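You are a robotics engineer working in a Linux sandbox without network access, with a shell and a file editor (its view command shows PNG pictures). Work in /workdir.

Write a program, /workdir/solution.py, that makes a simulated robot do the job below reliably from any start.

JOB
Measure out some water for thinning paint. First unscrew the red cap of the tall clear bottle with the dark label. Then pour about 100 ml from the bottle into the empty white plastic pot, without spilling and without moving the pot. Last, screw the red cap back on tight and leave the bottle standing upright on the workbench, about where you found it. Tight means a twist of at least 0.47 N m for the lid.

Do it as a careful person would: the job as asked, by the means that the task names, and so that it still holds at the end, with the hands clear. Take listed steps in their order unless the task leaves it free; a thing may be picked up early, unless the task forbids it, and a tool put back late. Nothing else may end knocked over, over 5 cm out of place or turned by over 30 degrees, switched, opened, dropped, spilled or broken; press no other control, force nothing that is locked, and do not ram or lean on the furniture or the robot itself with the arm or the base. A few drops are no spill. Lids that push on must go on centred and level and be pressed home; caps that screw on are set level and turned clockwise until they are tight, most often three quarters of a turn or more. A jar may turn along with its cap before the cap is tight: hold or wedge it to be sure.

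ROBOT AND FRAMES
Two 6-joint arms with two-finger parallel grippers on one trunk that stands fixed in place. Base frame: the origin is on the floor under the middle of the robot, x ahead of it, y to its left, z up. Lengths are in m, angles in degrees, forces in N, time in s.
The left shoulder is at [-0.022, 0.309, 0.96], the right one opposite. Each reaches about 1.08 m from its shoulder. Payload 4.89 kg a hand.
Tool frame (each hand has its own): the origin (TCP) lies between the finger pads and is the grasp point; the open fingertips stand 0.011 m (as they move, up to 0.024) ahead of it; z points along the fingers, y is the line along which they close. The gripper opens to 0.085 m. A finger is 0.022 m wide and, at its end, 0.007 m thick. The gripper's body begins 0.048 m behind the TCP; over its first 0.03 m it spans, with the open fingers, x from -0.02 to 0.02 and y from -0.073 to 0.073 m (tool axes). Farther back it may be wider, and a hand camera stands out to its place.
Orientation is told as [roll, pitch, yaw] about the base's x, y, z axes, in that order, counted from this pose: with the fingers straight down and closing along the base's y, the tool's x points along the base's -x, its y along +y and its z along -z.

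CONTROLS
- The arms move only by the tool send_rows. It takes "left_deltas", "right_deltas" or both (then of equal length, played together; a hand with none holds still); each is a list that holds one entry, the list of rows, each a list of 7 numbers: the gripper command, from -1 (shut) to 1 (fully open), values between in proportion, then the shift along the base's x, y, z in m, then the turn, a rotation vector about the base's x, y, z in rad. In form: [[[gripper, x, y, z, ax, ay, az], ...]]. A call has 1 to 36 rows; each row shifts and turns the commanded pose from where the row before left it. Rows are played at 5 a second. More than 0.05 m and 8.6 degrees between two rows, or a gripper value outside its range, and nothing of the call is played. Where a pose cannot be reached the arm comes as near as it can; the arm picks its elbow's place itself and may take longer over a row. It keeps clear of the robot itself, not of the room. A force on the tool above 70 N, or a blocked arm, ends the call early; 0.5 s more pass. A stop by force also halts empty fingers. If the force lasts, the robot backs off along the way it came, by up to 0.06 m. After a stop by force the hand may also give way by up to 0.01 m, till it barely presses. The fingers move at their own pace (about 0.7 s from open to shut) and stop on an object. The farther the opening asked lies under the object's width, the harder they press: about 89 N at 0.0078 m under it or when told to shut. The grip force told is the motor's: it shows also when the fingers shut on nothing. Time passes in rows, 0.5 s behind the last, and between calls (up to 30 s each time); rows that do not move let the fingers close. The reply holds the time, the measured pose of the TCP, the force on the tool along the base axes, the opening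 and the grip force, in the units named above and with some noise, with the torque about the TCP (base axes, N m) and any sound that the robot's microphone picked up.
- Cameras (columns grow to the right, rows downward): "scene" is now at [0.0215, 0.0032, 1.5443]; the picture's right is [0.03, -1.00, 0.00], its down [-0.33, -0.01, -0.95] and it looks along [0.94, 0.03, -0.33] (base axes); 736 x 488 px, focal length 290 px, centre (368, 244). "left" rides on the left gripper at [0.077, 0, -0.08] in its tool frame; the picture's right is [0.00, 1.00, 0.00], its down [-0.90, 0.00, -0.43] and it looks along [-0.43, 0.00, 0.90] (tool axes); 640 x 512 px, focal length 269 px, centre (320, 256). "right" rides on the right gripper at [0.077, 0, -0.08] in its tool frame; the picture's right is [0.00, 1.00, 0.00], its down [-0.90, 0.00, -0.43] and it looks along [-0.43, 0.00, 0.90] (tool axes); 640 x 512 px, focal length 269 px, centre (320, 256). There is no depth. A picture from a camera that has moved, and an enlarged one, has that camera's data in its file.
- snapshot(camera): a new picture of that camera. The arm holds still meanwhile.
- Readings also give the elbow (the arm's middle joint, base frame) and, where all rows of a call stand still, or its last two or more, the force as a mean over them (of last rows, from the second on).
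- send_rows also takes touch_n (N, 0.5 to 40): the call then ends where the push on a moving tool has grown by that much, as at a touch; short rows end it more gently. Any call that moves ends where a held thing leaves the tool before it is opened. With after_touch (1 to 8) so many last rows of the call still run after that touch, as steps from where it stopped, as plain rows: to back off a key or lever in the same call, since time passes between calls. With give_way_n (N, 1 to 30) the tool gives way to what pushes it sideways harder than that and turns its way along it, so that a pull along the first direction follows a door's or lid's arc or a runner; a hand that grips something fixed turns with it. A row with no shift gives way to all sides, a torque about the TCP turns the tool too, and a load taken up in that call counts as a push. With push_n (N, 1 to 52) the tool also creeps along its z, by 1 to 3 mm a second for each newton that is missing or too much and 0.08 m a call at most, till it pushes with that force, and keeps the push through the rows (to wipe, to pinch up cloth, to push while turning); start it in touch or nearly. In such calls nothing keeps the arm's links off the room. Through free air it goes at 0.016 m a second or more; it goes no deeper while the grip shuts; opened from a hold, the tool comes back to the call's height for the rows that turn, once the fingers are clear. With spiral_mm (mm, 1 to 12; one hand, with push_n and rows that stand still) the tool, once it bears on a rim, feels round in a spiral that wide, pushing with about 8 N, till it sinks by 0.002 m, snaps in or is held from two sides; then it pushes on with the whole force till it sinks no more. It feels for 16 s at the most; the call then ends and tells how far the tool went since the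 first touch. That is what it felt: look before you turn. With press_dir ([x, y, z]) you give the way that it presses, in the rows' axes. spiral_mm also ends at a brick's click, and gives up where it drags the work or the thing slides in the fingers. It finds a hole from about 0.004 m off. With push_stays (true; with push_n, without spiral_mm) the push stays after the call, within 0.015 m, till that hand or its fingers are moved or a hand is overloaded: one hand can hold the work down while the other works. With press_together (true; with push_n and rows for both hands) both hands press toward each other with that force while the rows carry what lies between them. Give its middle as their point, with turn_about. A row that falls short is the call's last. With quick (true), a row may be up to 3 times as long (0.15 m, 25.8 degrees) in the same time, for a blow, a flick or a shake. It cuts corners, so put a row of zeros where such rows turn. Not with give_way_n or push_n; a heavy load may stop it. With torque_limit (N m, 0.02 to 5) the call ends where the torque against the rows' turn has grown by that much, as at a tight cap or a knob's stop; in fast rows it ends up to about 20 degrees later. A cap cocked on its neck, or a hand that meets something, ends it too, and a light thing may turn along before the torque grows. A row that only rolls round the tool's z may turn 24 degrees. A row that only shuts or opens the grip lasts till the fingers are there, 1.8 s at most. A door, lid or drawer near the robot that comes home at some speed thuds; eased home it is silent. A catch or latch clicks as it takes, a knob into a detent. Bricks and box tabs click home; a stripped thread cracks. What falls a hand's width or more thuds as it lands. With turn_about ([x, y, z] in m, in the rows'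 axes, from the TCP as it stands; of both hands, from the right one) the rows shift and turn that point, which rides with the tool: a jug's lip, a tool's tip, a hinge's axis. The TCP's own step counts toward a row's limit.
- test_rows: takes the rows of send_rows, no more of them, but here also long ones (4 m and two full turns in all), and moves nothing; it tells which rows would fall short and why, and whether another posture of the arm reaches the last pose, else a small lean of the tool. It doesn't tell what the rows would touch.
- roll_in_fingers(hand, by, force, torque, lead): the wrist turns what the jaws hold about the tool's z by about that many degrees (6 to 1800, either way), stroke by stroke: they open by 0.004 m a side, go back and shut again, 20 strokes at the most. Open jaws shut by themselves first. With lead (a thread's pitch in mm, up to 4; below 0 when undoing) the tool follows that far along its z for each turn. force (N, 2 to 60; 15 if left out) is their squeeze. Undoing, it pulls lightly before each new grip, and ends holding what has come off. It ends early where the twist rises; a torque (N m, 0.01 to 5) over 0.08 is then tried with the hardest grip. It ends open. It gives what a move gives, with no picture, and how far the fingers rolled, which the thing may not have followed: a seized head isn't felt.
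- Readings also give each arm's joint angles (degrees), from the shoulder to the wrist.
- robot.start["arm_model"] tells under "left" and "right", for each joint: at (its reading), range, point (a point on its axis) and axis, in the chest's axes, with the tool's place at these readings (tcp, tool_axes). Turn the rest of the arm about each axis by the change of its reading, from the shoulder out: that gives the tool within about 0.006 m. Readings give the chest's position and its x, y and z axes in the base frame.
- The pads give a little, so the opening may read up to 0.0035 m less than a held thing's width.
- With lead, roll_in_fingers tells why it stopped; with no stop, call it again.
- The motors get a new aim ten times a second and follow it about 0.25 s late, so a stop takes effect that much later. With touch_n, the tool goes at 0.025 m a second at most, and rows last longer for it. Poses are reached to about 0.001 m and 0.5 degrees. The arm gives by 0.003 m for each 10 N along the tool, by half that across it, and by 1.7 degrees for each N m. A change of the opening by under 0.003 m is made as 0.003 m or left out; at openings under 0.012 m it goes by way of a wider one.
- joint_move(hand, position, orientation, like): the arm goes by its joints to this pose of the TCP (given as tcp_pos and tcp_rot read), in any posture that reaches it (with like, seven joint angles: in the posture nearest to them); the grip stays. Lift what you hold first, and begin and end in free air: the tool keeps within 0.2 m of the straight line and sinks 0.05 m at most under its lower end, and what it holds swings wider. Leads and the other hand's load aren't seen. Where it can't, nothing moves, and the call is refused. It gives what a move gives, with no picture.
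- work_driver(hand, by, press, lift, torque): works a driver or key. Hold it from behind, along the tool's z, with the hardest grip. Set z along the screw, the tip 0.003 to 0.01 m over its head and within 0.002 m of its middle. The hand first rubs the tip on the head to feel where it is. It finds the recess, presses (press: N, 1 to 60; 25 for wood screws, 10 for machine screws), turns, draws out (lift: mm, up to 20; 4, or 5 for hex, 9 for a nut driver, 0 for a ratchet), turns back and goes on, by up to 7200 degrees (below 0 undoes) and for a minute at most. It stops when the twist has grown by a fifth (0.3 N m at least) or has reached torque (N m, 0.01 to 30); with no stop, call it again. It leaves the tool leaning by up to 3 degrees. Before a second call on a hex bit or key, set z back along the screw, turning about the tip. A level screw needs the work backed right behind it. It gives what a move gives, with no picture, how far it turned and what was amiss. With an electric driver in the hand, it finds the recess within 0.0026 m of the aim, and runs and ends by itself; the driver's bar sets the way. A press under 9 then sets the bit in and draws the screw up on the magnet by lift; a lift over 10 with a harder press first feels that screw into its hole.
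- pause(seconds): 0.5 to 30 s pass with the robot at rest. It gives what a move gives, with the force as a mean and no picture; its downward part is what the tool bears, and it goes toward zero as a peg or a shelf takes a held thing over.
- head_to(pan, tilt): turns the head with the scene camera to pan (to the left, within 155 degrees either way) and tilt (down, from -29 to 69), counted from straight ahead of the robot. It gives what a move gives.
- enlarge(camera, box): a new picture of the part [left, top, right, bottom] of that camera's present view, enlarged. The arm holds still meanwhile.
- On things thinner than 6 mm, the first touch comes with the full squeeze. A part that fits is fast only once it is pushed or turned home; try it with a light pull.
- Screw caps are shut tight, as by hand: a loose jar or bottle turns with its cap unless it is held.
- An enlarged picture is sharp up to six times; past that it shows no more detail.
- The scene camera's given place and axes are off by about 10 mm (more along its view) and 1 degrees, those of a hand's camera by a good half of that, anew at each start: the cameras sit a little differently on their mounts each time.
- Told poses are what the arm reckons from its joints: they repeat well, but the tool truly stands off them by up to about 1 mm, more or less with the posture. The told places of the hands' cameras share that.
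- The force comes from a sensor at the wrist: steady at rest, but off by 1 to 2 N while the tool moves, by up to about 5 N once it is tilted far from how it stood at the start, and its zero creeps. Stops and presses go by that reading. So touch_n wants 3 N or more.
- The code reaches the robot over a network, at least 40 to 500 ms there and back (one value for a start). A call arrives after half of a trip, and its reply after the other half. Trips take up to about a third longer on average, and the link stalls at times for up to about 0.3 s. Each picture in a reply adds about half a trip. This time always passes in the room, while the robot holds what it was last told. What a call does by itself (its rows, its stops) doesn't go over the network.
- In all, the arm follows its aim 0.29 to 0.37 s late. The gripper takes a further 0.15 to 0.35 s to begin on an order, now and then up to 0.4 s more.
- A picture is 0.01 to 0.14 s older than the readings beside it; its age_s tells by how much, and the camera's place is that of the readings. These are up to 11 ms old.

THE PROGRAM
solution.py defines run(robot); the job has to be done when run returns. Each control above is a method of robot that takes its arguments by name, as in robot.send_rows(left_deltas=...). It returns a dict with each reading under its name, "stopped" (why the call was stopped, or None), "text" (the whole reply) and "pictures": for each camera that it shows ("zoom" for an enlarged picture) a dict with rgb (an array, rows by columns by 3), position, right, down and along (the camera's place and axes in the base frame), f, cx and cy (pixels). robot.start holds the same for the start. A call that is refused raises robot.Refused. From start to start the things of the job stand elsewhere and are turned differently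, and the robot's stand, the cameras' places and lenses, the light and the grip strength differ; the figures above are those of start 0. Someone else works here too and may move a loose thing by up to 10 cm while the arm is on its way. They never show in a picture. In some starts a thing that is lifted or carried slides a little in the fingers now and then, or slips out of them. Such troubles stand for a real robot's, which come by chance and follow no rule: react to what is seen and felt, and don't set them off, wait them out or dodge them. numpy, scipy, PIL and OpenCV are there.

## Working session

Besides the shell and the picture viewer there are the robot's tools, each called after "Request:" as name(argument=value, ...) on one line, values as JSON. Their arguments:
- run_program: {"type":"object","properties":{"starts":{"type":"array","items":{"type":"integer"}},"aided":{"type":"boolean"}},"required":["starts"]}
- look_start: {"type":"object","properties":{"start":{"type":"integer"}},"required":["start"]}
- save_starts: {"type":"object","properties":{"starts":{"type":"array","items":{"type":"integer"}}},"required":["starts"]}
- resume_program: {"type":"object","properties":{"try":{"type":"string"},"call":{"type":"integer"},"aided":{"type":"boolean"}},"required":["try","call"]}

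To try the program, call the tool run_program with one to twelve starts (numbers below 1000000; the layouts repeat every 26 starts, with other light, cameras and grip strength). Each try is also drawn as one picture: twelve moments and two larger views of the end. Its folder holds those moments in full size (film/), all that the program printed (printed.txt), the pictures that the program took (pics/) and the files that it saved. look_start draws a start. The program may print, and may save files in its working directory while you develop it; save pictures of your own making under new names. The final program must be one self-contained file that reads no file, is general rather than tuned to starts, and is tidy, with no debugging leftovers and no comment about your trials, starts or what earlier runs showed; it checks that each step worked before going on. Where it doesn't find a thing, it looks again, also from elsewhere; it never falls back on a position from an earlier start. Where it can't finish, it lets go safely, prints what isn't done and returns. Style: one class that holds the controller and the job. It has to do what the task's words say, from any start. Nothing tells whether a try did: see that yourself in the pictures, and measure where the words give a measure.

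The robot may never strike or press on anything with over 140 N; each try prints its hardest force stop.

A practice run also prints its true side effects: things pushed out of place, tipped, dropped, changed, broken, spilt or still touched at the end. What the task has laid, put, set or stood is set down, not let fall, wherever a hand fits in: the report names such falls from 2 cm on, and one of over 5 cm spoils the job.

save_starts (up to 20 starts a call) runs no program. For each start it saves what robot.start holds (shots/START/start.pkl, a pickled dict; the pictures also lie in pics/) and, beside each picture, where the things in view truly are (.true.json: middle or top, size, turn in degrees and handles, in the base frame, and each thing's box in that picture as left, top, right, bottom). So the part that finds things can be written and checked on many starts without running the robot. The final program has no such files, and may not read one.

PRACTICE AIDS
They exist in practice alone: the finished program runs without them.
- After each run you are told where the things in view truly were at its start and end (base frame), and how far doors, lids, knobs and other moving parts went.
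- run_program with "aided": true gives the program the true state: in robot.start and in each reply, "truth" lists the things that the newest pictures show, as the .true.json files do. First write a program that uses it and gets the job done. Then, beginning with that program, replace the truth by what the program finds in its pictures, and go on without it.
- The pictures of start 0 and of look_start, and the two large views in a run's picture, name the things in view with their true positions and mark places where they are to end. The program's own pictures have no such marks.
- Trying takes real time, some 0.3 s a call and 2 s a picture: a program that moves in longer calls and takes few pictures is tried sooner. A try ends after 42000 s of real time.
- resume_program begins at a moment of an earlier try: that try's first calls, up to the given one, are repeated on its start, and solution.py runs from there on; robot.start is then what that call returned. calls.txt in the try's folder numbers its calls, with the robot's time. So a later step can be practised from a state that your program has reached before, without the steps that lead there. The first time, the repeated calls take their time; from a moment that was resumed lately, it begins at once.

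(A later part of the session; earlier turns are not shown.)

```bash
        self.move(hand, self.bottle + (GRIP_HEIGHT + above) * UP - back * axes[:, 2], axes, stride=0.04)

    def look_from_afar(self, hand, heading):
        """Come up to the bottle and see where it and the pot really are. Tells whether the bottle was seen."""
        self.face_bottle(hand, heading, 0.24, 0.06)
        pic = self.picture(hand) if hand in self.calibrated else self.calibrate(hand)
        pot = self.fit_pot(pic, 0.05)
        if pot is not None:
            self.pot = pot
        return self.sight_bottle(hand, pic, 0.07) and self.sight_bottle(hand)

    def grasp(self, hand, heading):
        """Take the bottle where it stands, after a last look. Tells whether the jaws have it."""
        self.face_bottle(hand, heading, 0.11, 0.025)
        if hand not in self.calibrated:
            self.calibrate(hand)
        if not self.sight_bottle(hand):
            return False
        self.face_bottle(hand, heading, 0.075, 0.0)
        self.move(hand, self.bottle + GRIP_HEIGHT * UP, self.level(heading), stride=0.02)
        self.holder = hand
        self.set_jaws(hand, ON_BOTTLE)
        if self.readings[hand + "_gripper_width"] < ON_BOTTLE + 0.0012:
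            self.release(heading)
        return self.holder is not None

    def release(self, heading):
        """Let go of the standing bottle and draw the hand back."""
        hand, self.holder = self.holder, None
        self.set_jaws(hand, OPEN)
        self.face_bottle(hand, heading, 0.11, 0.025)

    def grasp_again(self, hand, heading):
        for _ in range(3):
            if self.grasp(hand, heading):
                return
            self.look_from_afar(hand, heading)
        raise RuntimeError("the bottle could not be taken up again")

    def lift(self, heading):
        """Lift the grasped bottle; take it anew if its weight does not come onto the hand."""
        hand = self.holder
        for _ in range(4):
            standing = self.bearing(hand)
            self.move(hand, self.bottle + (GRIP_HEIGHT + CARRY_LIFT) * UP, stride=0.01)
            if standing - self.bearing(hand) > 1.5 and self.readings[hand + "_grip_force"] > 8:
                return
            self.release(heading)
            self.grasp_again(hand, heading)
        raise RuntimeError("the bottle keeps slipping out of the fingers")

    def carry(self, position, axes):
        """Carry the bottle upright to a pose, over the pot if that is in the way."""
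        hand = self.holder
        here = self.pose(hand)[0]
        if self.gap(self.pot, here, position) < POT_RADIUS + BODY_RADIUS + 0.03:
            height = BENCH + POT_HEIGHT + GRIP_HEIGHT + CARRY_LIFT
            self.move(hand, np.r_[here[:2], height])
            self.move(hand, np.r_[position[:2], height], axes, stride=0.025)
        self.move(hand, position, axes, stride=0.025)
        if self.readings[hand + "_gripper_width"] < ON_BOTTLE + 0.0008 and self.readings[hand + "_grip_force"] < 5:
            self.holder = None
            raise RuntimeError("the bottle has left the fingers")

    def set_down(self, place, heading):
        """Stand the bottle at a place, by touch since it may hang lower than it was taken, and let go."""
        hand = self.holder
        self.carry(place + (GRIP_HEIGHT + CARRY_LIFT) * UP, self.level(heading))
        hanging = self.bearing(hand)
        for _ in range(4):
            above = self.pose(hand)[0][2] - BENCH - GRIP_HEIGHT
            if above < 0.003 or not self.lower(hand, above + 0.004) or self.bearing(hand) > hanging + 2:
                break
        self.bottle = place
        self.release(heading)

    def weigh(self):
        """The weight of the standing bottle in the left hand.

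        The wrist sensor's zero shifts whenever the arm moves, so the arm holds the bottle just clear
        of the bench and keeps still while the jaws let it settle.
        """
        grip = self.pose("left")[0]
        for _ in range(3):
            self.move("left", grip + 0.0035 * UP)
            loaded = self.bearing("left", 1.0)
            self.set_jaws("left", 0.082)
            self.bearing("left")
            weight = self.bearing("left", 1.0) - loaded
            self.move("left", grip)
            self.set_jaws("left", ON_BOTTLE)
            if weight > 1.5:
                return weight
        raise RuntimeError("the bottle could not be weighed")

    def take_from_bench(self):
        """Grasp the bottle where it was found, with the left hand if that reaches it. Returns the heading."""
        for _ in range(5):
            plans = ((hand, self.heading_to(hand, self.bottle)) for hand in ("left", "right"))
            hand, heading = next((plan for plan in plans if plan[1] is not None), ("right", 0))
            if hand == "right":
                self.swing(hand, *self.ready_pose(hand), SIDE_POSTURE)
            seen = self.look_from_afar(hand, heading)
            heading = self.heading_to(hand, self.bottle)
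            if seen and heading is not None and self.grasp(hand, heading):
                return heading
            self.rest(hand)
            if not seen or heading is not None:
                self.survey("bottle", "pot")
        raise RuntimeError("the bottle could not be grasped")

    def choose_stand(self, scene):
        """A bare place between bottle and pot that both hands reach, with the right hand's heading for it."""
        places = np.array([[self.pot[0] + ahead, self.pot[1] - aside, BENCH]
                           for ahead in (0.0, -0.025, 0.025, -0.05) for aside in np.arange(0.26, 0.17, -0.02)])
        for place in self.clear_places(scene, places):
            heading = self.heading_to("right", place)
            if heading is not None and self.heading_to("left", place + [0.01, -0.01, 0]) is not None:
                return place, heading
        raise RuntimeError("there is no free place that both hands reach")

    def take_bottle(self):
        """Find bottle and pot, get the bottle into the left hand, weigh it and lift it."""
        self.rest("right")
        self.rest("left")
        scene = self.survey("bottle", "pot")
        heading = self.take_from_bench()
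        self.home = (self.bottle, heading)
        if self.holder == "right":
            place, fetch_heading = self.choose_stand(scene)
            self.lift(heading)
            self.set_down(place, fetch_heading)
            self.fetch_heading = fetch_heading
            self.rest("right")
            self.look_from_afar("left", self.heading_to("left", place))
            heading = self.heading_to("left", self.bottle)
            if heading is None:
                raise RuntimeError("the left hand does not reach the bottle")
            self.grasp_again("left", heading)
        self.stand = (self.bottle, heading)
        self.full_weight = self.weigh()
        self.lift(heading)

    def put_back(self):
        """Stand the bottle where it was found and see that it is there."""
        if self.holder == "left":
            self.set_down(*self.stand)
        hand = "left"
        if self.fetch_heading is not None:
            self.rest("left")
            self.lay_cap_down()
            self.swing("right", *self.ready_pose("right"), SIDE_POSTURE)
            self.look_from_afar("right", self.fetch_heading)
            self.grasp_again("right", self.fetch_heading)
            self.lift(self.fetch_heading)
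        if self.holder == "right":
            hand = "right"
            self.set_down(*self.home)
        stands = self.sight_bottle(hand) and np.linalg.norm(self.bottle - self.home[0]) < 0.03
        self.rest(hand)
        if not stands:
            raise RuntimeError("the bottle is not seen standing where it was found")

    def ring_in_hand(self):
        """Where the open bottle's ring is in the left hand's tool frame.

        As grasped it lies at the upper edge of the picture or beyond; a slide brings it into view.
        """
        pic = self.picture("left")
        tcp, axes = self.pose("left")
        grasped = np.array([RING_HEIGHT - GRIP_HEIGHT, 0, 0])
        ring = self.fit_ring_face(pic, tcp + axes @ (grasped - [0.015, 0, 0]),
                                  axes.T * [[0.022], [0.003], [0.012]], upright=axes[:, 0])
        return grasped if ring is None else axes.T @ (ring - tcp) * [1, 0, 1]

    # ---------------------------------------------------------------- the cap

    def look_both_ways(self, locate, half_turn):
        """Locate something under the right hand from opposite sides, so that the camera's errors cancel.

        `locate()` returns the camera's place and the thing's, or None. The hand ends half a turn on.
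        """
        first = locate()
        self.spin(half_turn)
        second = locate()
        if first is None or second is None:
            return None
        height = (first[1][2] + second[1][2]) / 2
        return np.mean([eye + (place - eye) * (height - eye[2]) / (place[2] - eye[2])
                        for eye, place in (first, second)], axis=0)

    def locate_cap(self, guess):
        pic = self.picture("right", guess, 0.05)
        place = self.fit_cap(pic, guess, self.sight_spans(pic, guess, 0.035, 0.022))
        return None if place is None else (pic["position"], place)

    def held_cap(self, pic=None):
        """Where the cap is in the right hand's tool frame; or None."""
        tcp, axes = self.pose("right")
        guess = tcp + 0.012 * axes[:, 2]
        pic = pic or self.picture("right", guess, 0.04)
        place = self.fit_cap(pic, guess, self.sight_spans(pic, guess, 0.015, 0.01))
        return None if place is None else axes.T @ (place - tcp)

    def locate_ring(self, guess):
        """See the ring of the open neck from above, past the cap in the fingers."""
        tcp, axes = self.pose("right")
        pic = self.picture("right", np.array([guess, tcp + 0.012 * axes[:, 2]]), 0.03)
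        red, cap = self.redness(pic), self.held_cap(pic)
        if cap is None:
            return None
        hidden = self.project(pic, tcp + axes @ cap + 1.15 * self.circles(*CAP_PROFILE))
        cv2.fillConvexPoly(red, cv2.convexHull(hidden.astype(np.int32)), 0)
        ring = self.circles((0.0018, RING_RADIUS), (-0.0018, RING_RADIUS))
        place, score = self.fit(pic, red, [ring], guess, self.sight_spans(pic, guess, 0.015, 0.012),
                                seen=lambda _, normals: normals[:, 1] < 0.1)
        return (pic["position"], place) if score > 0.4 else None

    def straighten(self, top):
        """Pitch the left hand if the bottle's top, seen at `top`, leans in the fingers. Tells whether it did."""
        tcp, axes = self.pose("left")
        lean = (top - tcp) @ self.unit(axes[:, 2] * [1, 1, 0])
        if abs(lean - 0.001) < 0.0045:
            return False
        self.move("left", tcp, self.turned(axes[:, 1], np.degrees((lean - 0.001) / 0.12)) @ axes)
        return True

    def find_cap(self):
        """Bring the open right hand over the held bottle and locate its cap."""
        guess = self.pose("left")[0] + (CAP_HEIGHT - GRIP_HEIGHT - 0.005) * UP
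        for attempt in range(4):
            self.move("right", guess + (0.07 + 0.01 * attempt) * UP, FINGERS_DOWN, stride=0.045)
            if attempt == 0:
                self.calibrate("right")
            cap = self.look_both_ways(lambda: self.locate_cap(guess), 180)
            self.spin(-180)
            if cap is not None and (attempt >= 2 or not self.straighten(cap)):
                return cap
        raise RuntimeError("the cap is not seen on the bottle")

    def turn_cap_off(self):
        """Undo the cap under the right hand and lift it clear. Tells whether the fingers have it."""
        for _ in range(3):
            stopped = self.call("roll_in_fingers", hand="right", by=-900, force=30, lead=-THREAD_LEAD)["stopped"]
            if stopped:
                break
        tcp, axes = self.pose("right")
        self.cap_in_hand = "still held" in (stopped or "")
        self.set_jaws("right", ON_CAP if self.cap_in_hand else OPEN)
        cap = self.held_cap()
        self.move("right", tcp + CAP_HOVER * UP, stride=0.008)
        self.cap_in_hand = (self.cap_in_hand and cap is not None and self.held_cap() is not None
                            and self.readings["right_gripper_width"] > ON_CAP + 0.002)
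        if self.cap_in_hand:
            self.capped = False
            self.parting = {"tcp": tcp, "axes": axes, "cap": cap}
        return self.cap_in_hand

    def right_yaw(self):
        """The right hand's turn about the vertical, within the half turn that it works in."""
        return (self.readings["right_tcp_rot"][2] + 90) % 360 - 90

    def unscrew(self):
        """Take the cap off, note how cap and neck stood, and hold the cap aside."""
        self.carry(CAP_STATION, self.level(CAP_STATION_HEADING))
        for _ in range(3):
            cap = self.find_cap()
            self.move("right", cap + 0.045 * UP, FINGERS_DOWN)
            self.move("right", cap + 0.0165 * UP, stride=0.012, within=0.0005)
            if self.turn_cap_off():
                break
            self.set_jaws("right", OPEN)
            self.spin(-self.right_yaw())
        else:
            raise RuntimeError("the cap did not come off")
        guess = cap - (CAP_HEIGHT - RING_HEIGHT) * UP
        ring = self.look_both_ways(lambda: self.locate_ring(guess), -180)
        self.parting["ring"] = guess if ring is None else ring
        self.move("right", self.pose("right")[0] + [-0.05, -0.22, 0])

    def seat_cap(self):
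        """Line the cap up with the neck and set it on. Tells whether it went all the way down."""
        parting = self.parting
        tcp, axes = self.pose("left")
        guess = tcp + axes @ self.ring_in_hand()
        self.move("right", np.r_[self.pose("right")[0][:2], guess[2] + 0.085])
        self.move("right", parting["tcp"] + guess - parting["ring"] + CAP_HOVER * UP,
                  self.turned(UP, 180) @ parting["axes"])
        ring = self.look_both_ways(lambda: self.locate_ring(guess), 180)
        cap = self.held_cap()
        if ring is not None and cap is not None and not self.straighten(ring):
            aim = parting["tcp"] + ring - parting["ring"] - parting["axes"] @ ((cap - parting["cap"]) * [1, 0, 1])
            self.move("right", aim + 0.014 * UP, parting["axes"], stride=0.012, within=0.0003)
            if self.lower("right", 0.036):
                now = self.held_cap()
                depth = aim[2] - self.pose("right")[0][2] + (0 if now is None else now[2] - cap[2])
                if depth < 0.003:
                    self.play("right", [np.zeros(6)] * 5, push_n=5, spiral_mm=3)
                    depth = aim[2] - self.pose("right")[0][2]
                if 0.003 <= depth < 0.015:
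                    return True
            self.move("right", self.pose("right")[0] + CAP_HOVER * UP, stride=0.01)
        self.spin(-180)
        return False

    def tighten(self):
        """Turn the seated cap home. Tells whether it came tight, and only after a fair length of thread."""
        turned = 0.0
        for _ in range(3):
            reply = self.call("roll_in_fingers", hand="right", by=720, force=30, lead=THREAD_LEAD, torque=TWIST)
            turned += abs(reply["fingers rolled"])
            if reply["stopped"]:
                break
        self.cap_in_hand = False
        self.opening["right"] = 0.05
        return "rose to the torque" in (reply["stopped"] or "") and turned > 150

    def screw_on(self):
        """Put the cap back on tight; one that binds early is taken off and set on afresh."""
        for _ in range(3):
            self.carry(CAP_STATION, self.level(CAP_STATION_HEADING))
            if not any(self.seat_cap() for _ in range(5)):
                raise RuntimeError("the cap could not be set on the neck")
            tight = self.tighten()
            self.capped = True
            self.set_jaws("right", OPEN)
            self.move("right", self.pose("right")[0] + 0.06 * UP)
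            self.spin(-self.right_yaw())
            if tight:
                self.move("right", self.pose("right")[0] + [-0.05, -0.22, 0], stride=0.045)
                return
            self.unscrew()
        raise RuntimeError("the cap did not come tight")

    def lay_cap_down(self):
        """Lay a cap that could not be put back on the bench, beside the bottle."""
        if not self.cap_in_hand:
            return
        place = self.stand[0] + [0, -0.14, 0.07]
        for pitch in (70, 55, 40, 25):
            axes = self.turned([0, 1, 0], pitch) @ FINGERS_AHEAD
            if self.joints_for("right", place, axes, SIDE_POSTURE) is not None:
                self.swing("right", place + [-0.1, 0, 0.18], axes, SIDE_POSTURE)
                self.move("right", place, axes)
                self.lower("right", 0.07)
                self.set_jaws("right", 0.05)
                self.cap_in_hand = False
                self.move("right", place + [-0.1, 0, 0.18])
                self.set_jaws("right", OPEN)
                self.rest("right")
                return
        raise RuntimeError("the right hand finds no place for the cap")

    # ---------------------------------------------------------------- pouring

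    @staticmethod
    def volumes(tilt, heads):
        """The ml in the bottle when, at a tilt, the water stands at these heights over the lip."""
        sin, cos = np.sin(np.radians(tilt)), np.cos(np.radians(tilt))
        heights = np.arange(0.001, MOUTH_HEIGHT, 0.002)
        radii = np.interp(heights, *np.array(INNER_PROFILE).T)
        axis = MOUTH_RADIUS * sin - (MOUTH_HEIGHT - heights) * cos
        cut = np.clip((np.reshape(heads, (-1, 1)) - axis) / sin / radii, -1, 1)
        return (radii ** 2 * (np.arccos(-cut) + cut * np.sqrt(1 - cut ** 2))).sum(1) * 0.002 * 1e6

    def tilt_for(self, volume, head):
        """The tilt at which this volume stands at this height over the lip."""
        tilts = np.arange(100.0, 39.0, -1.0)
        return float(np.interp(volume, [self.volumes(tilt, head)[0] for tilt in tilts], tilts))

    def drained(self, volumes, openness, tilts, seconds):
        """What is left of these volumes after a time in which the tilt goes from tilts[0] to tilts[1].

        The lip is taken as a round weir; `openness` scales its flow.
        """
        heads = np.linspace(0, 0.03, 31)
        count = max(int(np.ceil(seconds / 0.05)), 1)
        for i in range(count):
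            if i == 0 or tilts[0] != tilts[1]:
                table = self.volumes(tilts[0] + (tilts[1] - tilts[0]) * (i + 0.5) / count, heads)
            flow = 0.2 * (1000 * np.interp(volumes, table, heads)) ** 1.9
            volumes = volumes - openness * flow * max(seconds, 0) / count
        return volumes

    @staticmethod
    def pour_height(tilt, lip):
        """The lowest TCP height at a tilt that keeps the lip over the rim, and bottle and hand off the bench."""
        sin, cos = np.sin(np.radians(tilt)), np.cos(np.radians(tilt))
        return BENCH + max(POT_HEIGHT + 0.018 + MOUTH_RADIUS * sin - lip * cos,
                           (MOUTH_HEIGHT - lip + 0.02) * cos + BODY_RADIUS * sin + 0.02,
                           0.09 * sin + 0.02 * cos)

    def tilt(self):
        return np.degrees(np.arccos(np.clip(self.pose("left")[1][2, 0], -1, 1)))

    def tilt_to(self, goal, lip, stride):
        """Roll the left hand to a tilt in steps of at most `stride` degrees. Returns how long the steps take."""
        tcp, axes = self.pose("left")
        tilts = np.linspace(self.tilt(), goal, int(np.ceil(abs(goal - self.tilt()) / stride + 1e-6)) + 1)
        heights = np.r_[tcp[2], [self.pour_height(tilt, lip) for tilt in tilts[1:]]]
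        axis = self.unit(axes[:, 2] * [1, 1, 0])
        stopped = self.play("left", [np.r_[rise * UP, np.radians(turn) * axis]
                                     for rise, turn in zip(np.diff(heights), np.diff(tilts))])
        if stopped:
            raise RuntimeError(f"tilting the bottle was stopped ({stopped})")
        return 0.2 * (len(tilts) - 1)

    def pour_heading(self):
        """A heading from which the left hand reaches the pot with the bottle's foot toward the free side."""
        for heading in (0, 10, 20, -10, 30, -20):
            axes = self.level(heading)
            if np.isfinite(self.strain("left", self.pot + 0.1 * UP - 0.12 * axes[:, 1] + 0.02 * axes[:, 2], axes)):
                return heading
        raise RuntimeError("the left hand does not reach the pot")

    def look_at_pot(self):
        """Carry the bottle up to the pot and measure where that is. Returns the hand's level axes."""
        for _ in range(5):
            axes = self.level(self.pour_heading())
            self.carry(self.pot + 0.185 * UP - 0.14 * axes[:, 2] - 0.18 * axes[:, 1], axes)
            pot = self.fit_pot(self.picture("left", self.pot + POT_HEIGHT * UP, 0.11), 0.05)
            if pot is None:
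                self.survey("pot")
                continue
            shift, self.pot = np.linalg.norm(pot - self.pot), pot
            if shift < 0.015:
                return axes
        raise RuntimeError("the pot is not seen from the hand")

    def pot_from_head(self):
        return self.fit_pot(self.picture("scene", self.pot + POT_HEIGHT * UP, 0.13), 0.07)

    def line_up(self):
        """Bring the mouth over the pot, tilted but not yet pouring. Returns how far the lip is from the TCP."""
        for _ in range(4):
            axes = self.look_at_pot()
            before = self.pot_from_head()
            ring = self.ring_in_hand()
            if ring[0] < RING_HEIGHT - GRIP_HEIGHT - 0.016:
                self.set_down(*self.stand)
                self.grasp_again("left", self.stand[1])
                self.lift(self.stand[1])
                continue
            lip = ring[0] + MOUTH_HEIGHT - RING_HEIGHT
            place = self.pot - (lip + 0.012) * axes[:, 1] - ring[2] * axes[:, 2]
            self.move("left", np.r_[place[:2], self.pour_height(0, lip) + 0.01], axes, stride=0.025)
            self.tilt_to(45, lip, 5)
            after = self.pot_from_head()
            if before is None or (after is not None and np.linalg.norm(after - before) < 0.01):
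                return lip
            self.tilt_to(0, lip, 5)
        raise RuntimeError("the bottle could not be lined up with the pot")

    def pour(self, amount, lip):
        """Let about `amount` ml run out and tilt back. Returns the estimate of what ran out.

        The wrist tells weight changes only while the arm is still. So the bottle is tilted in a few steps,
        and the readings between them weigh up guesses at the fill and the flow, which bridge the moves.
        """
        starts, openness = (g.ravel() for g in np.meshgrid(np.arange(150.0, 750, 2), np.exp(np.linspace(-0.6, 0.6, 9))))
        settled = (np.log(openness) / 0.25) ** 2
        if self.content is not None:
            settled += ((starts - self.content) / 15) ** 2
        volumes, tilt, clock = starts, self.tilt(), self.readings["time"]
        offsets, trip = [], 0.5
        last_head = min(0.007, 0.003 + 4e-5 * amount)

        for _ in range(90):
            misfit = settled + (len(offsets) * np.var(offsets, axis=0) / 0.03 ** 2 if offsets else 0)
            weights = np.exp((misfit.min() - misfit) / 2)
            weights /= weights.sum()
            # What is out if the bottle is tilted back at once, or only after one more reading.
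            soon = self.drained(volumes, openness, (tilt, tilt), trip + ARM_LAG + 0.1)
            later = self.drained(soon, openness, (tilt, tilt), trip + 0.5)
            out = [weights @ (starts - left) for left in (soon, later)]
            if out[1] >= amount:
                time.sleep(float(np.interp(amount, out, [0, trip + 0.5])))
                break

            order = np.argsort(volumes)
            most = volumes[order][np.searchsorted(np.cumsum(weights[order]), 0.97)]
            goal = min(self.tilt_for(weights @ starts - amount, last_head), self.tilt_for(most, 0.013), 97)
            if goal > tilt + 0.8 and (len(offsets) >= 3 or tilt < 50):
                duration = self.tilt_to(goal, lip, 2.5)
                arrival = self.readings["time"] - 0.5 + ARM_LAG
                volumes = self.drained(volumes, openness, (tilt, tilt), arrival - duration - clock)
                volumes = self.drained(volumes, openness, (tilt, self.tilt()), duration)
                tilt, clock, settled, offsets = self.tilt(), arrival, misfit, []
            else:
                asked = self.readings["time"]
                force = self.bearing("left")
                trip = min(self.readings["time"] - asked - 0.5, trip + 0.2)
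                volumes = self.drained(volumes, openness, (tilt, tilt), self.readings["time"] - 0.25 - clock)
                offsets.append(force + NEWTON_PER_ML * volumes)
                clock = self.readings["time"] - 0.25
            volumes = self.drained(volumes, openness, (tilt, tilt), self.readings["time"] - clock)
            clock = self.readings["time"]

        duration = self.tilt_to(tilt - 15, lip, 5)
        volumes = self.drained(volumes, openness, (tilt, tilt), self.readings["time"] - 0.5 + ARM_LAG - duration - clock)
        volumes = self.drained(volumes, openness, (tilt, tilt - 15), duration)
        self.content = weights @ volumes
        return weights @ (starts - volumes)

    def measure_out(self):
        """Pour, weigh what has gone, and top up if it is too little."""
        for _ in range(3):
            lip = self.line_up()
            try:
                estimate = self.pour(AMOUNT - self.poured, lip)
                self.bearing("left", 1.0)    # the last drops fall into the pot
            finally:
                self.tilt_to(0, lip, 5)
            tcp, axes = self.pose("left")
            self.move("left", np.r_[(tcp - 0.18 * axes[:, 2])[:2], BENCH + GRIP_HEIGHT + CARRY_LIFT], stride=0.025)
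            self.set_down(*self.stand)
            self.grasp_again("left", self.stand[1])
            poured = (self.full_weight - self.weigh()) / NEWTON_PER_ML - 3    # the cap weighs about 3 g
            print(f"poured {poured - self.poured:.0f} ml by weight, {estimate:.0f} ml by the flow")
            self.poured = poured
            self.lift(self.stand[1])
            if self.poured > AMOUNT - SHORT_BY:
                break
        if abs(self.poured - AMOUNT) > 2 * SHORT_BY:
            raise RuntimeError(f"the pot got {self.poured:.0f} ml")

    # ---------------------------------------------------------------- the job

    def attempt(self, name, step):
        """Do one step of the job; say so if it fails."""
        try:
            step()
            return True
        except (RuntimeError, self.robot.Refused) as trouble:
            print(f"not done: {name}: {trouble}")
            return False

    def run(self):
        done = self.attempt("taking the bottle", self.take_bottle) and self.attempt("unscrewing", self.unscrew)
        if done:
            done = self.attempt("measuring out the water", self.measure_out)
        else:
            print("not done: measuring out the water")
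        if self.cap_in_hand and self.holder:
            done &= self.attempt("screwing the cap on", self.screw_on)
        if self.home is not None:
            done &= self.attempt("standing the bottle back", self.put_back)
        if self.cap_in_hand:
            print("not done: the bottle is left open")
            self.attempt("laying the cap down", self.lay_cap_down)
        if done:
            print(f"done: {self.poured:.0f} ml poured, cap tight, bottle back in its place")


def run(robot):
    WaterMeasurer(robot).run()
E
cat > dev/patch.py <<'E'


# ---- development logging
import pickle
DRY = __DRY__
W = WaterMeasurer
np.set_printoptions(precision=1, suppress=True, linewidth=200)
LOG = open('log.txt', 'w', buffering=1)
def fmt(v):
    if isinstance(v, np.ndarray): return str(np.round(v * 1000, 1)) if v.ndim == 1 else 'M'
    if isinstance(v, (tuple, list)): return '(' + ','.join(fmt(x) for x in v) + ')'
    if isinstance(v, dict): return 'pic'
    if callable(v): return 'f'
    if isinstance(v, float): return f'{v:.3f}'
    return str(v)
def log(s, *a): print(f"{s.readings['time']:6.1f}", *a, file=LOG)
def truth(s):
    o = []
    for t in s.readings.get('truth', []):
        k = {'deionised water bottle': 'B', 'lid': 'L', 'mixing pot': 'P'}.get(t['name'])
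        if k: o.append(f"{k}{[round(v*1000) for v in t['centre']]}t{t['tilt']}y{t['yaw']:.0f}")
    return ' '.join(o)
def wrap(name, tr=False):
    f = getattr(W, name)
    def g(s, *a, **k):
        r = f(s, *a, **k)
        log(s, name, fmt(a)[:60], '->', fmt(r), truth(s) if tr else '')
        return r
    setattr(W, name, g)
for n in 'find_bottle find_pot fit_pot held_cap ring_in_hand straighten weigh choose_stand lower pour line_up'.split(): wrap(n)
for n in 'grasp lift set_down look_both_ways turn_cap_off seat_cap tighten put_back look_from_afar'.split(): wrap(n, True)
_fit = W.fit
def fit(s, pic, image, solids, place, spans, seen=None, convex=True):
    p, sc = _fit(s, pic, image, solids, place, spans, seen, convex)
    import sys
    log(s, '   fit', sys._getframe(1).f_code.co_name, fmt(p), 'moved', fmt(p - place), round(float(sc), 2))
    return p, sc
W.fit = fit
_call = W.call
def call(s, c, **k):
    r = _call(s, c, **k)
    extra = [l for l in r['text'].split('\n') if l and not l.startswith(('time', 'left', 'right', 'chest', 'head'))]
    if extra: log(s, '   ', c, [e[:90] for e in extra], 'R', fmt(s.pose('right')[0]), 'L', fmt(s.pose('left')[0]))
    if s.tilt() > 50 and abs(s.pose('left')[1][2, 2]) < 0.5: log(s, '   pour', c, round(s.tilt(), 2), r.get('left_mean force', ''), r['left_ft_torque'], r['left_tcp_pos'])
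    return r
W.call = call
if DRY:
    def dry(s, amount, lip):
        s.tilt_to(70, lip, 2.5); s.picture('scene', s.pot + 0.1 * UP, 0.25); s.full_weight += 1.0
        return 100.0
    W.pour = dry
else:
    _line = W.ring_in_hand
    _tilt_to = W.tilt_to
    def tilt_to(s, goal, lip, stride):
        r = _tilt_to(s, goal, lip, stride)
        if goal == 0 and s.content is not None:
            tcp, axes = s.pose('left')
            pickle.dump(dict(cam=s.picture('scene', s.pot + 0.05 * UP, 0.12), pot=s.pot), open(f'after_scene{int(s.poured)}.pkl', 'wb'))
        return r
    W.tilt_to = tilt_to
    _put = W.put_back
    def put_back(s):
        _put(s)
        s.move('left', s.pot + [-0.11, 0, 0.16], s.turned([0, 1, 0], 30) @ FINGERS_AHEAD)
        pickle.dump(dict(cam=s.picture('left', s.pot + 0.06 * UP, 0.065), pot=s.pot), open('after_hand.pkl', 'wb'))
        s.rest('left')
    W.put_back = put_back
E
cat > dev/build.sh <<'E'
#!/bin/bash
cd /workdir
case $1 in
 dry) (cat dev/main.py; sed 's/__DRY__/True/' dev/patch.py) > solution.py;;
 wet) (cat dev/main.py; sed 's/__DRY__/False/' dev/patch.py) > solution.py;;
 final) cp dev/main.py solution.py;;
esac
[ -n "$2" ] && cat $2 >> solution.py
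python3 -m py_compile solution.py && echo built $1
E
chmod +x dev/build.sh; dev/build.sh dry; cat > /tmp/t9.py <<'E'
import sys,pickle,time,numpy as np
sys.path.insert(0,'/workdir/dev')
from main import *
class R: start=pickle.load(open('/workdir/shots/5/start.pkl','rb'))
w=WaterMeasurer(R); np.set_printoptions(precision=1,suppress=True)
for h in('left','right'): print(w.joints_for(h,*w.ready_pose(h),SIDE_POSTURE))
print(w.joints_for('left',CAP_STATION,w.level(-50),SIDE_POSTURE))
for z in(0.12,0.175,0.21): print(w.joints_for('right',CAP_STATION+z*UP,FINGERS_DOWN,TOP_POSTURE))
w.pot=np.array([.884,.211,.91]); t=time.time(); print(w.heading_to('left',np.array([.886,-.14,.91])),w.heading_to('left',np.array([.95,-.4,.91])),time.time()-t)
for p in([.975,.06],[1.07,.0],[.75,.27],[.75,.37],[.8,-.08]): w.pot=np.r_[p,.91]; print(w.pour_heading(),end=' ')
print([ (v,round(w.tilt_for(v,0),1),round(w.tilt_for(v,0.013),1)) for v in(300,400,450,510,570,650,740)], w.volumes(1,0.0))
print([round(w.pour_height(t,.118)-.91,3) for t in (0,20,45,60,70,75,80,85,90)])
E
python3 /tmp/t9.py
```

```text
built dry
[-38.7 -16.2   0.  116.2  10.  -31.3   0. ]
[-38.7 -16.2   0.  116.2  10.1 -31.3   0. ]
[ 27.4  17.3   0.  101.9  29.1 -67.4   0. ]
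[19.2 13.6  0.  66.9 80.6 90.  19.2]
[19.2 15.7  0.  56.1 71.8 90.  19.2]
[19.2 17.8  0.  47.7 65.5 90.  19.2]
-25 None 0.4794921875
0 Traceback (most recent call last):
  File "/tmp/t9.py", line 10, in <module>
    for p in([.975,.06],[1.07,.0],[.75,.27],[.75,.37],[.8,-.08]): w.pot=np.r_[p,.91]; print(w.pour_heading(),end=' ')
                                                                                            ~~~~~~~~~~~~~~^^
  File "/workdir/dev/main.py", line 871, in pour_heading
    raise RuntimeError("the left hand does not reach the pot")
RuntimeError: the left hand does not reach the pot
```

```bash
cd /workdir; ls; ls dev runs; wc -l dev/main.py dev/patch.py; cat dev/build.sh
```

```text
__pycache__
dev
pics
runs
shots
solution.py
start0
dev:
base.py
build.sh
e1.py
e2.py
e3.py
e4.py
e5.py
geo.py
kin.py
main.py
mont.py
patch.py
pt.py
sur.py
t1.py
t2.py
util.py
vis.py

runs:
002_start2
003_start2
004_start2
005_start2
006_start0
006_start1
007_start10
007_start11
007_start12
007_start13
007_start15
007_start3
007_start4
007_start5
007_start6
007_start7
007_start8
007_start9
 1013 dev/main.py
   68 dev/patch.py
 1081 total
#!/bin/bash
cd /workdir
case $1 in
 dry) (cat dev/main.py; sed 's/__DRY__/True/' dev/patch.py) > solution.py;;
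 wet) (cat dev/main.py; sed 's/__DRY__/False/' dev/patch.py) > solution.py;;
 final) cp dev/main.py solution.py;;
esac
[ -n "$2" ] && cat $2 >> solution.py
python3 -m py_compile solution.py && echo built $1
```

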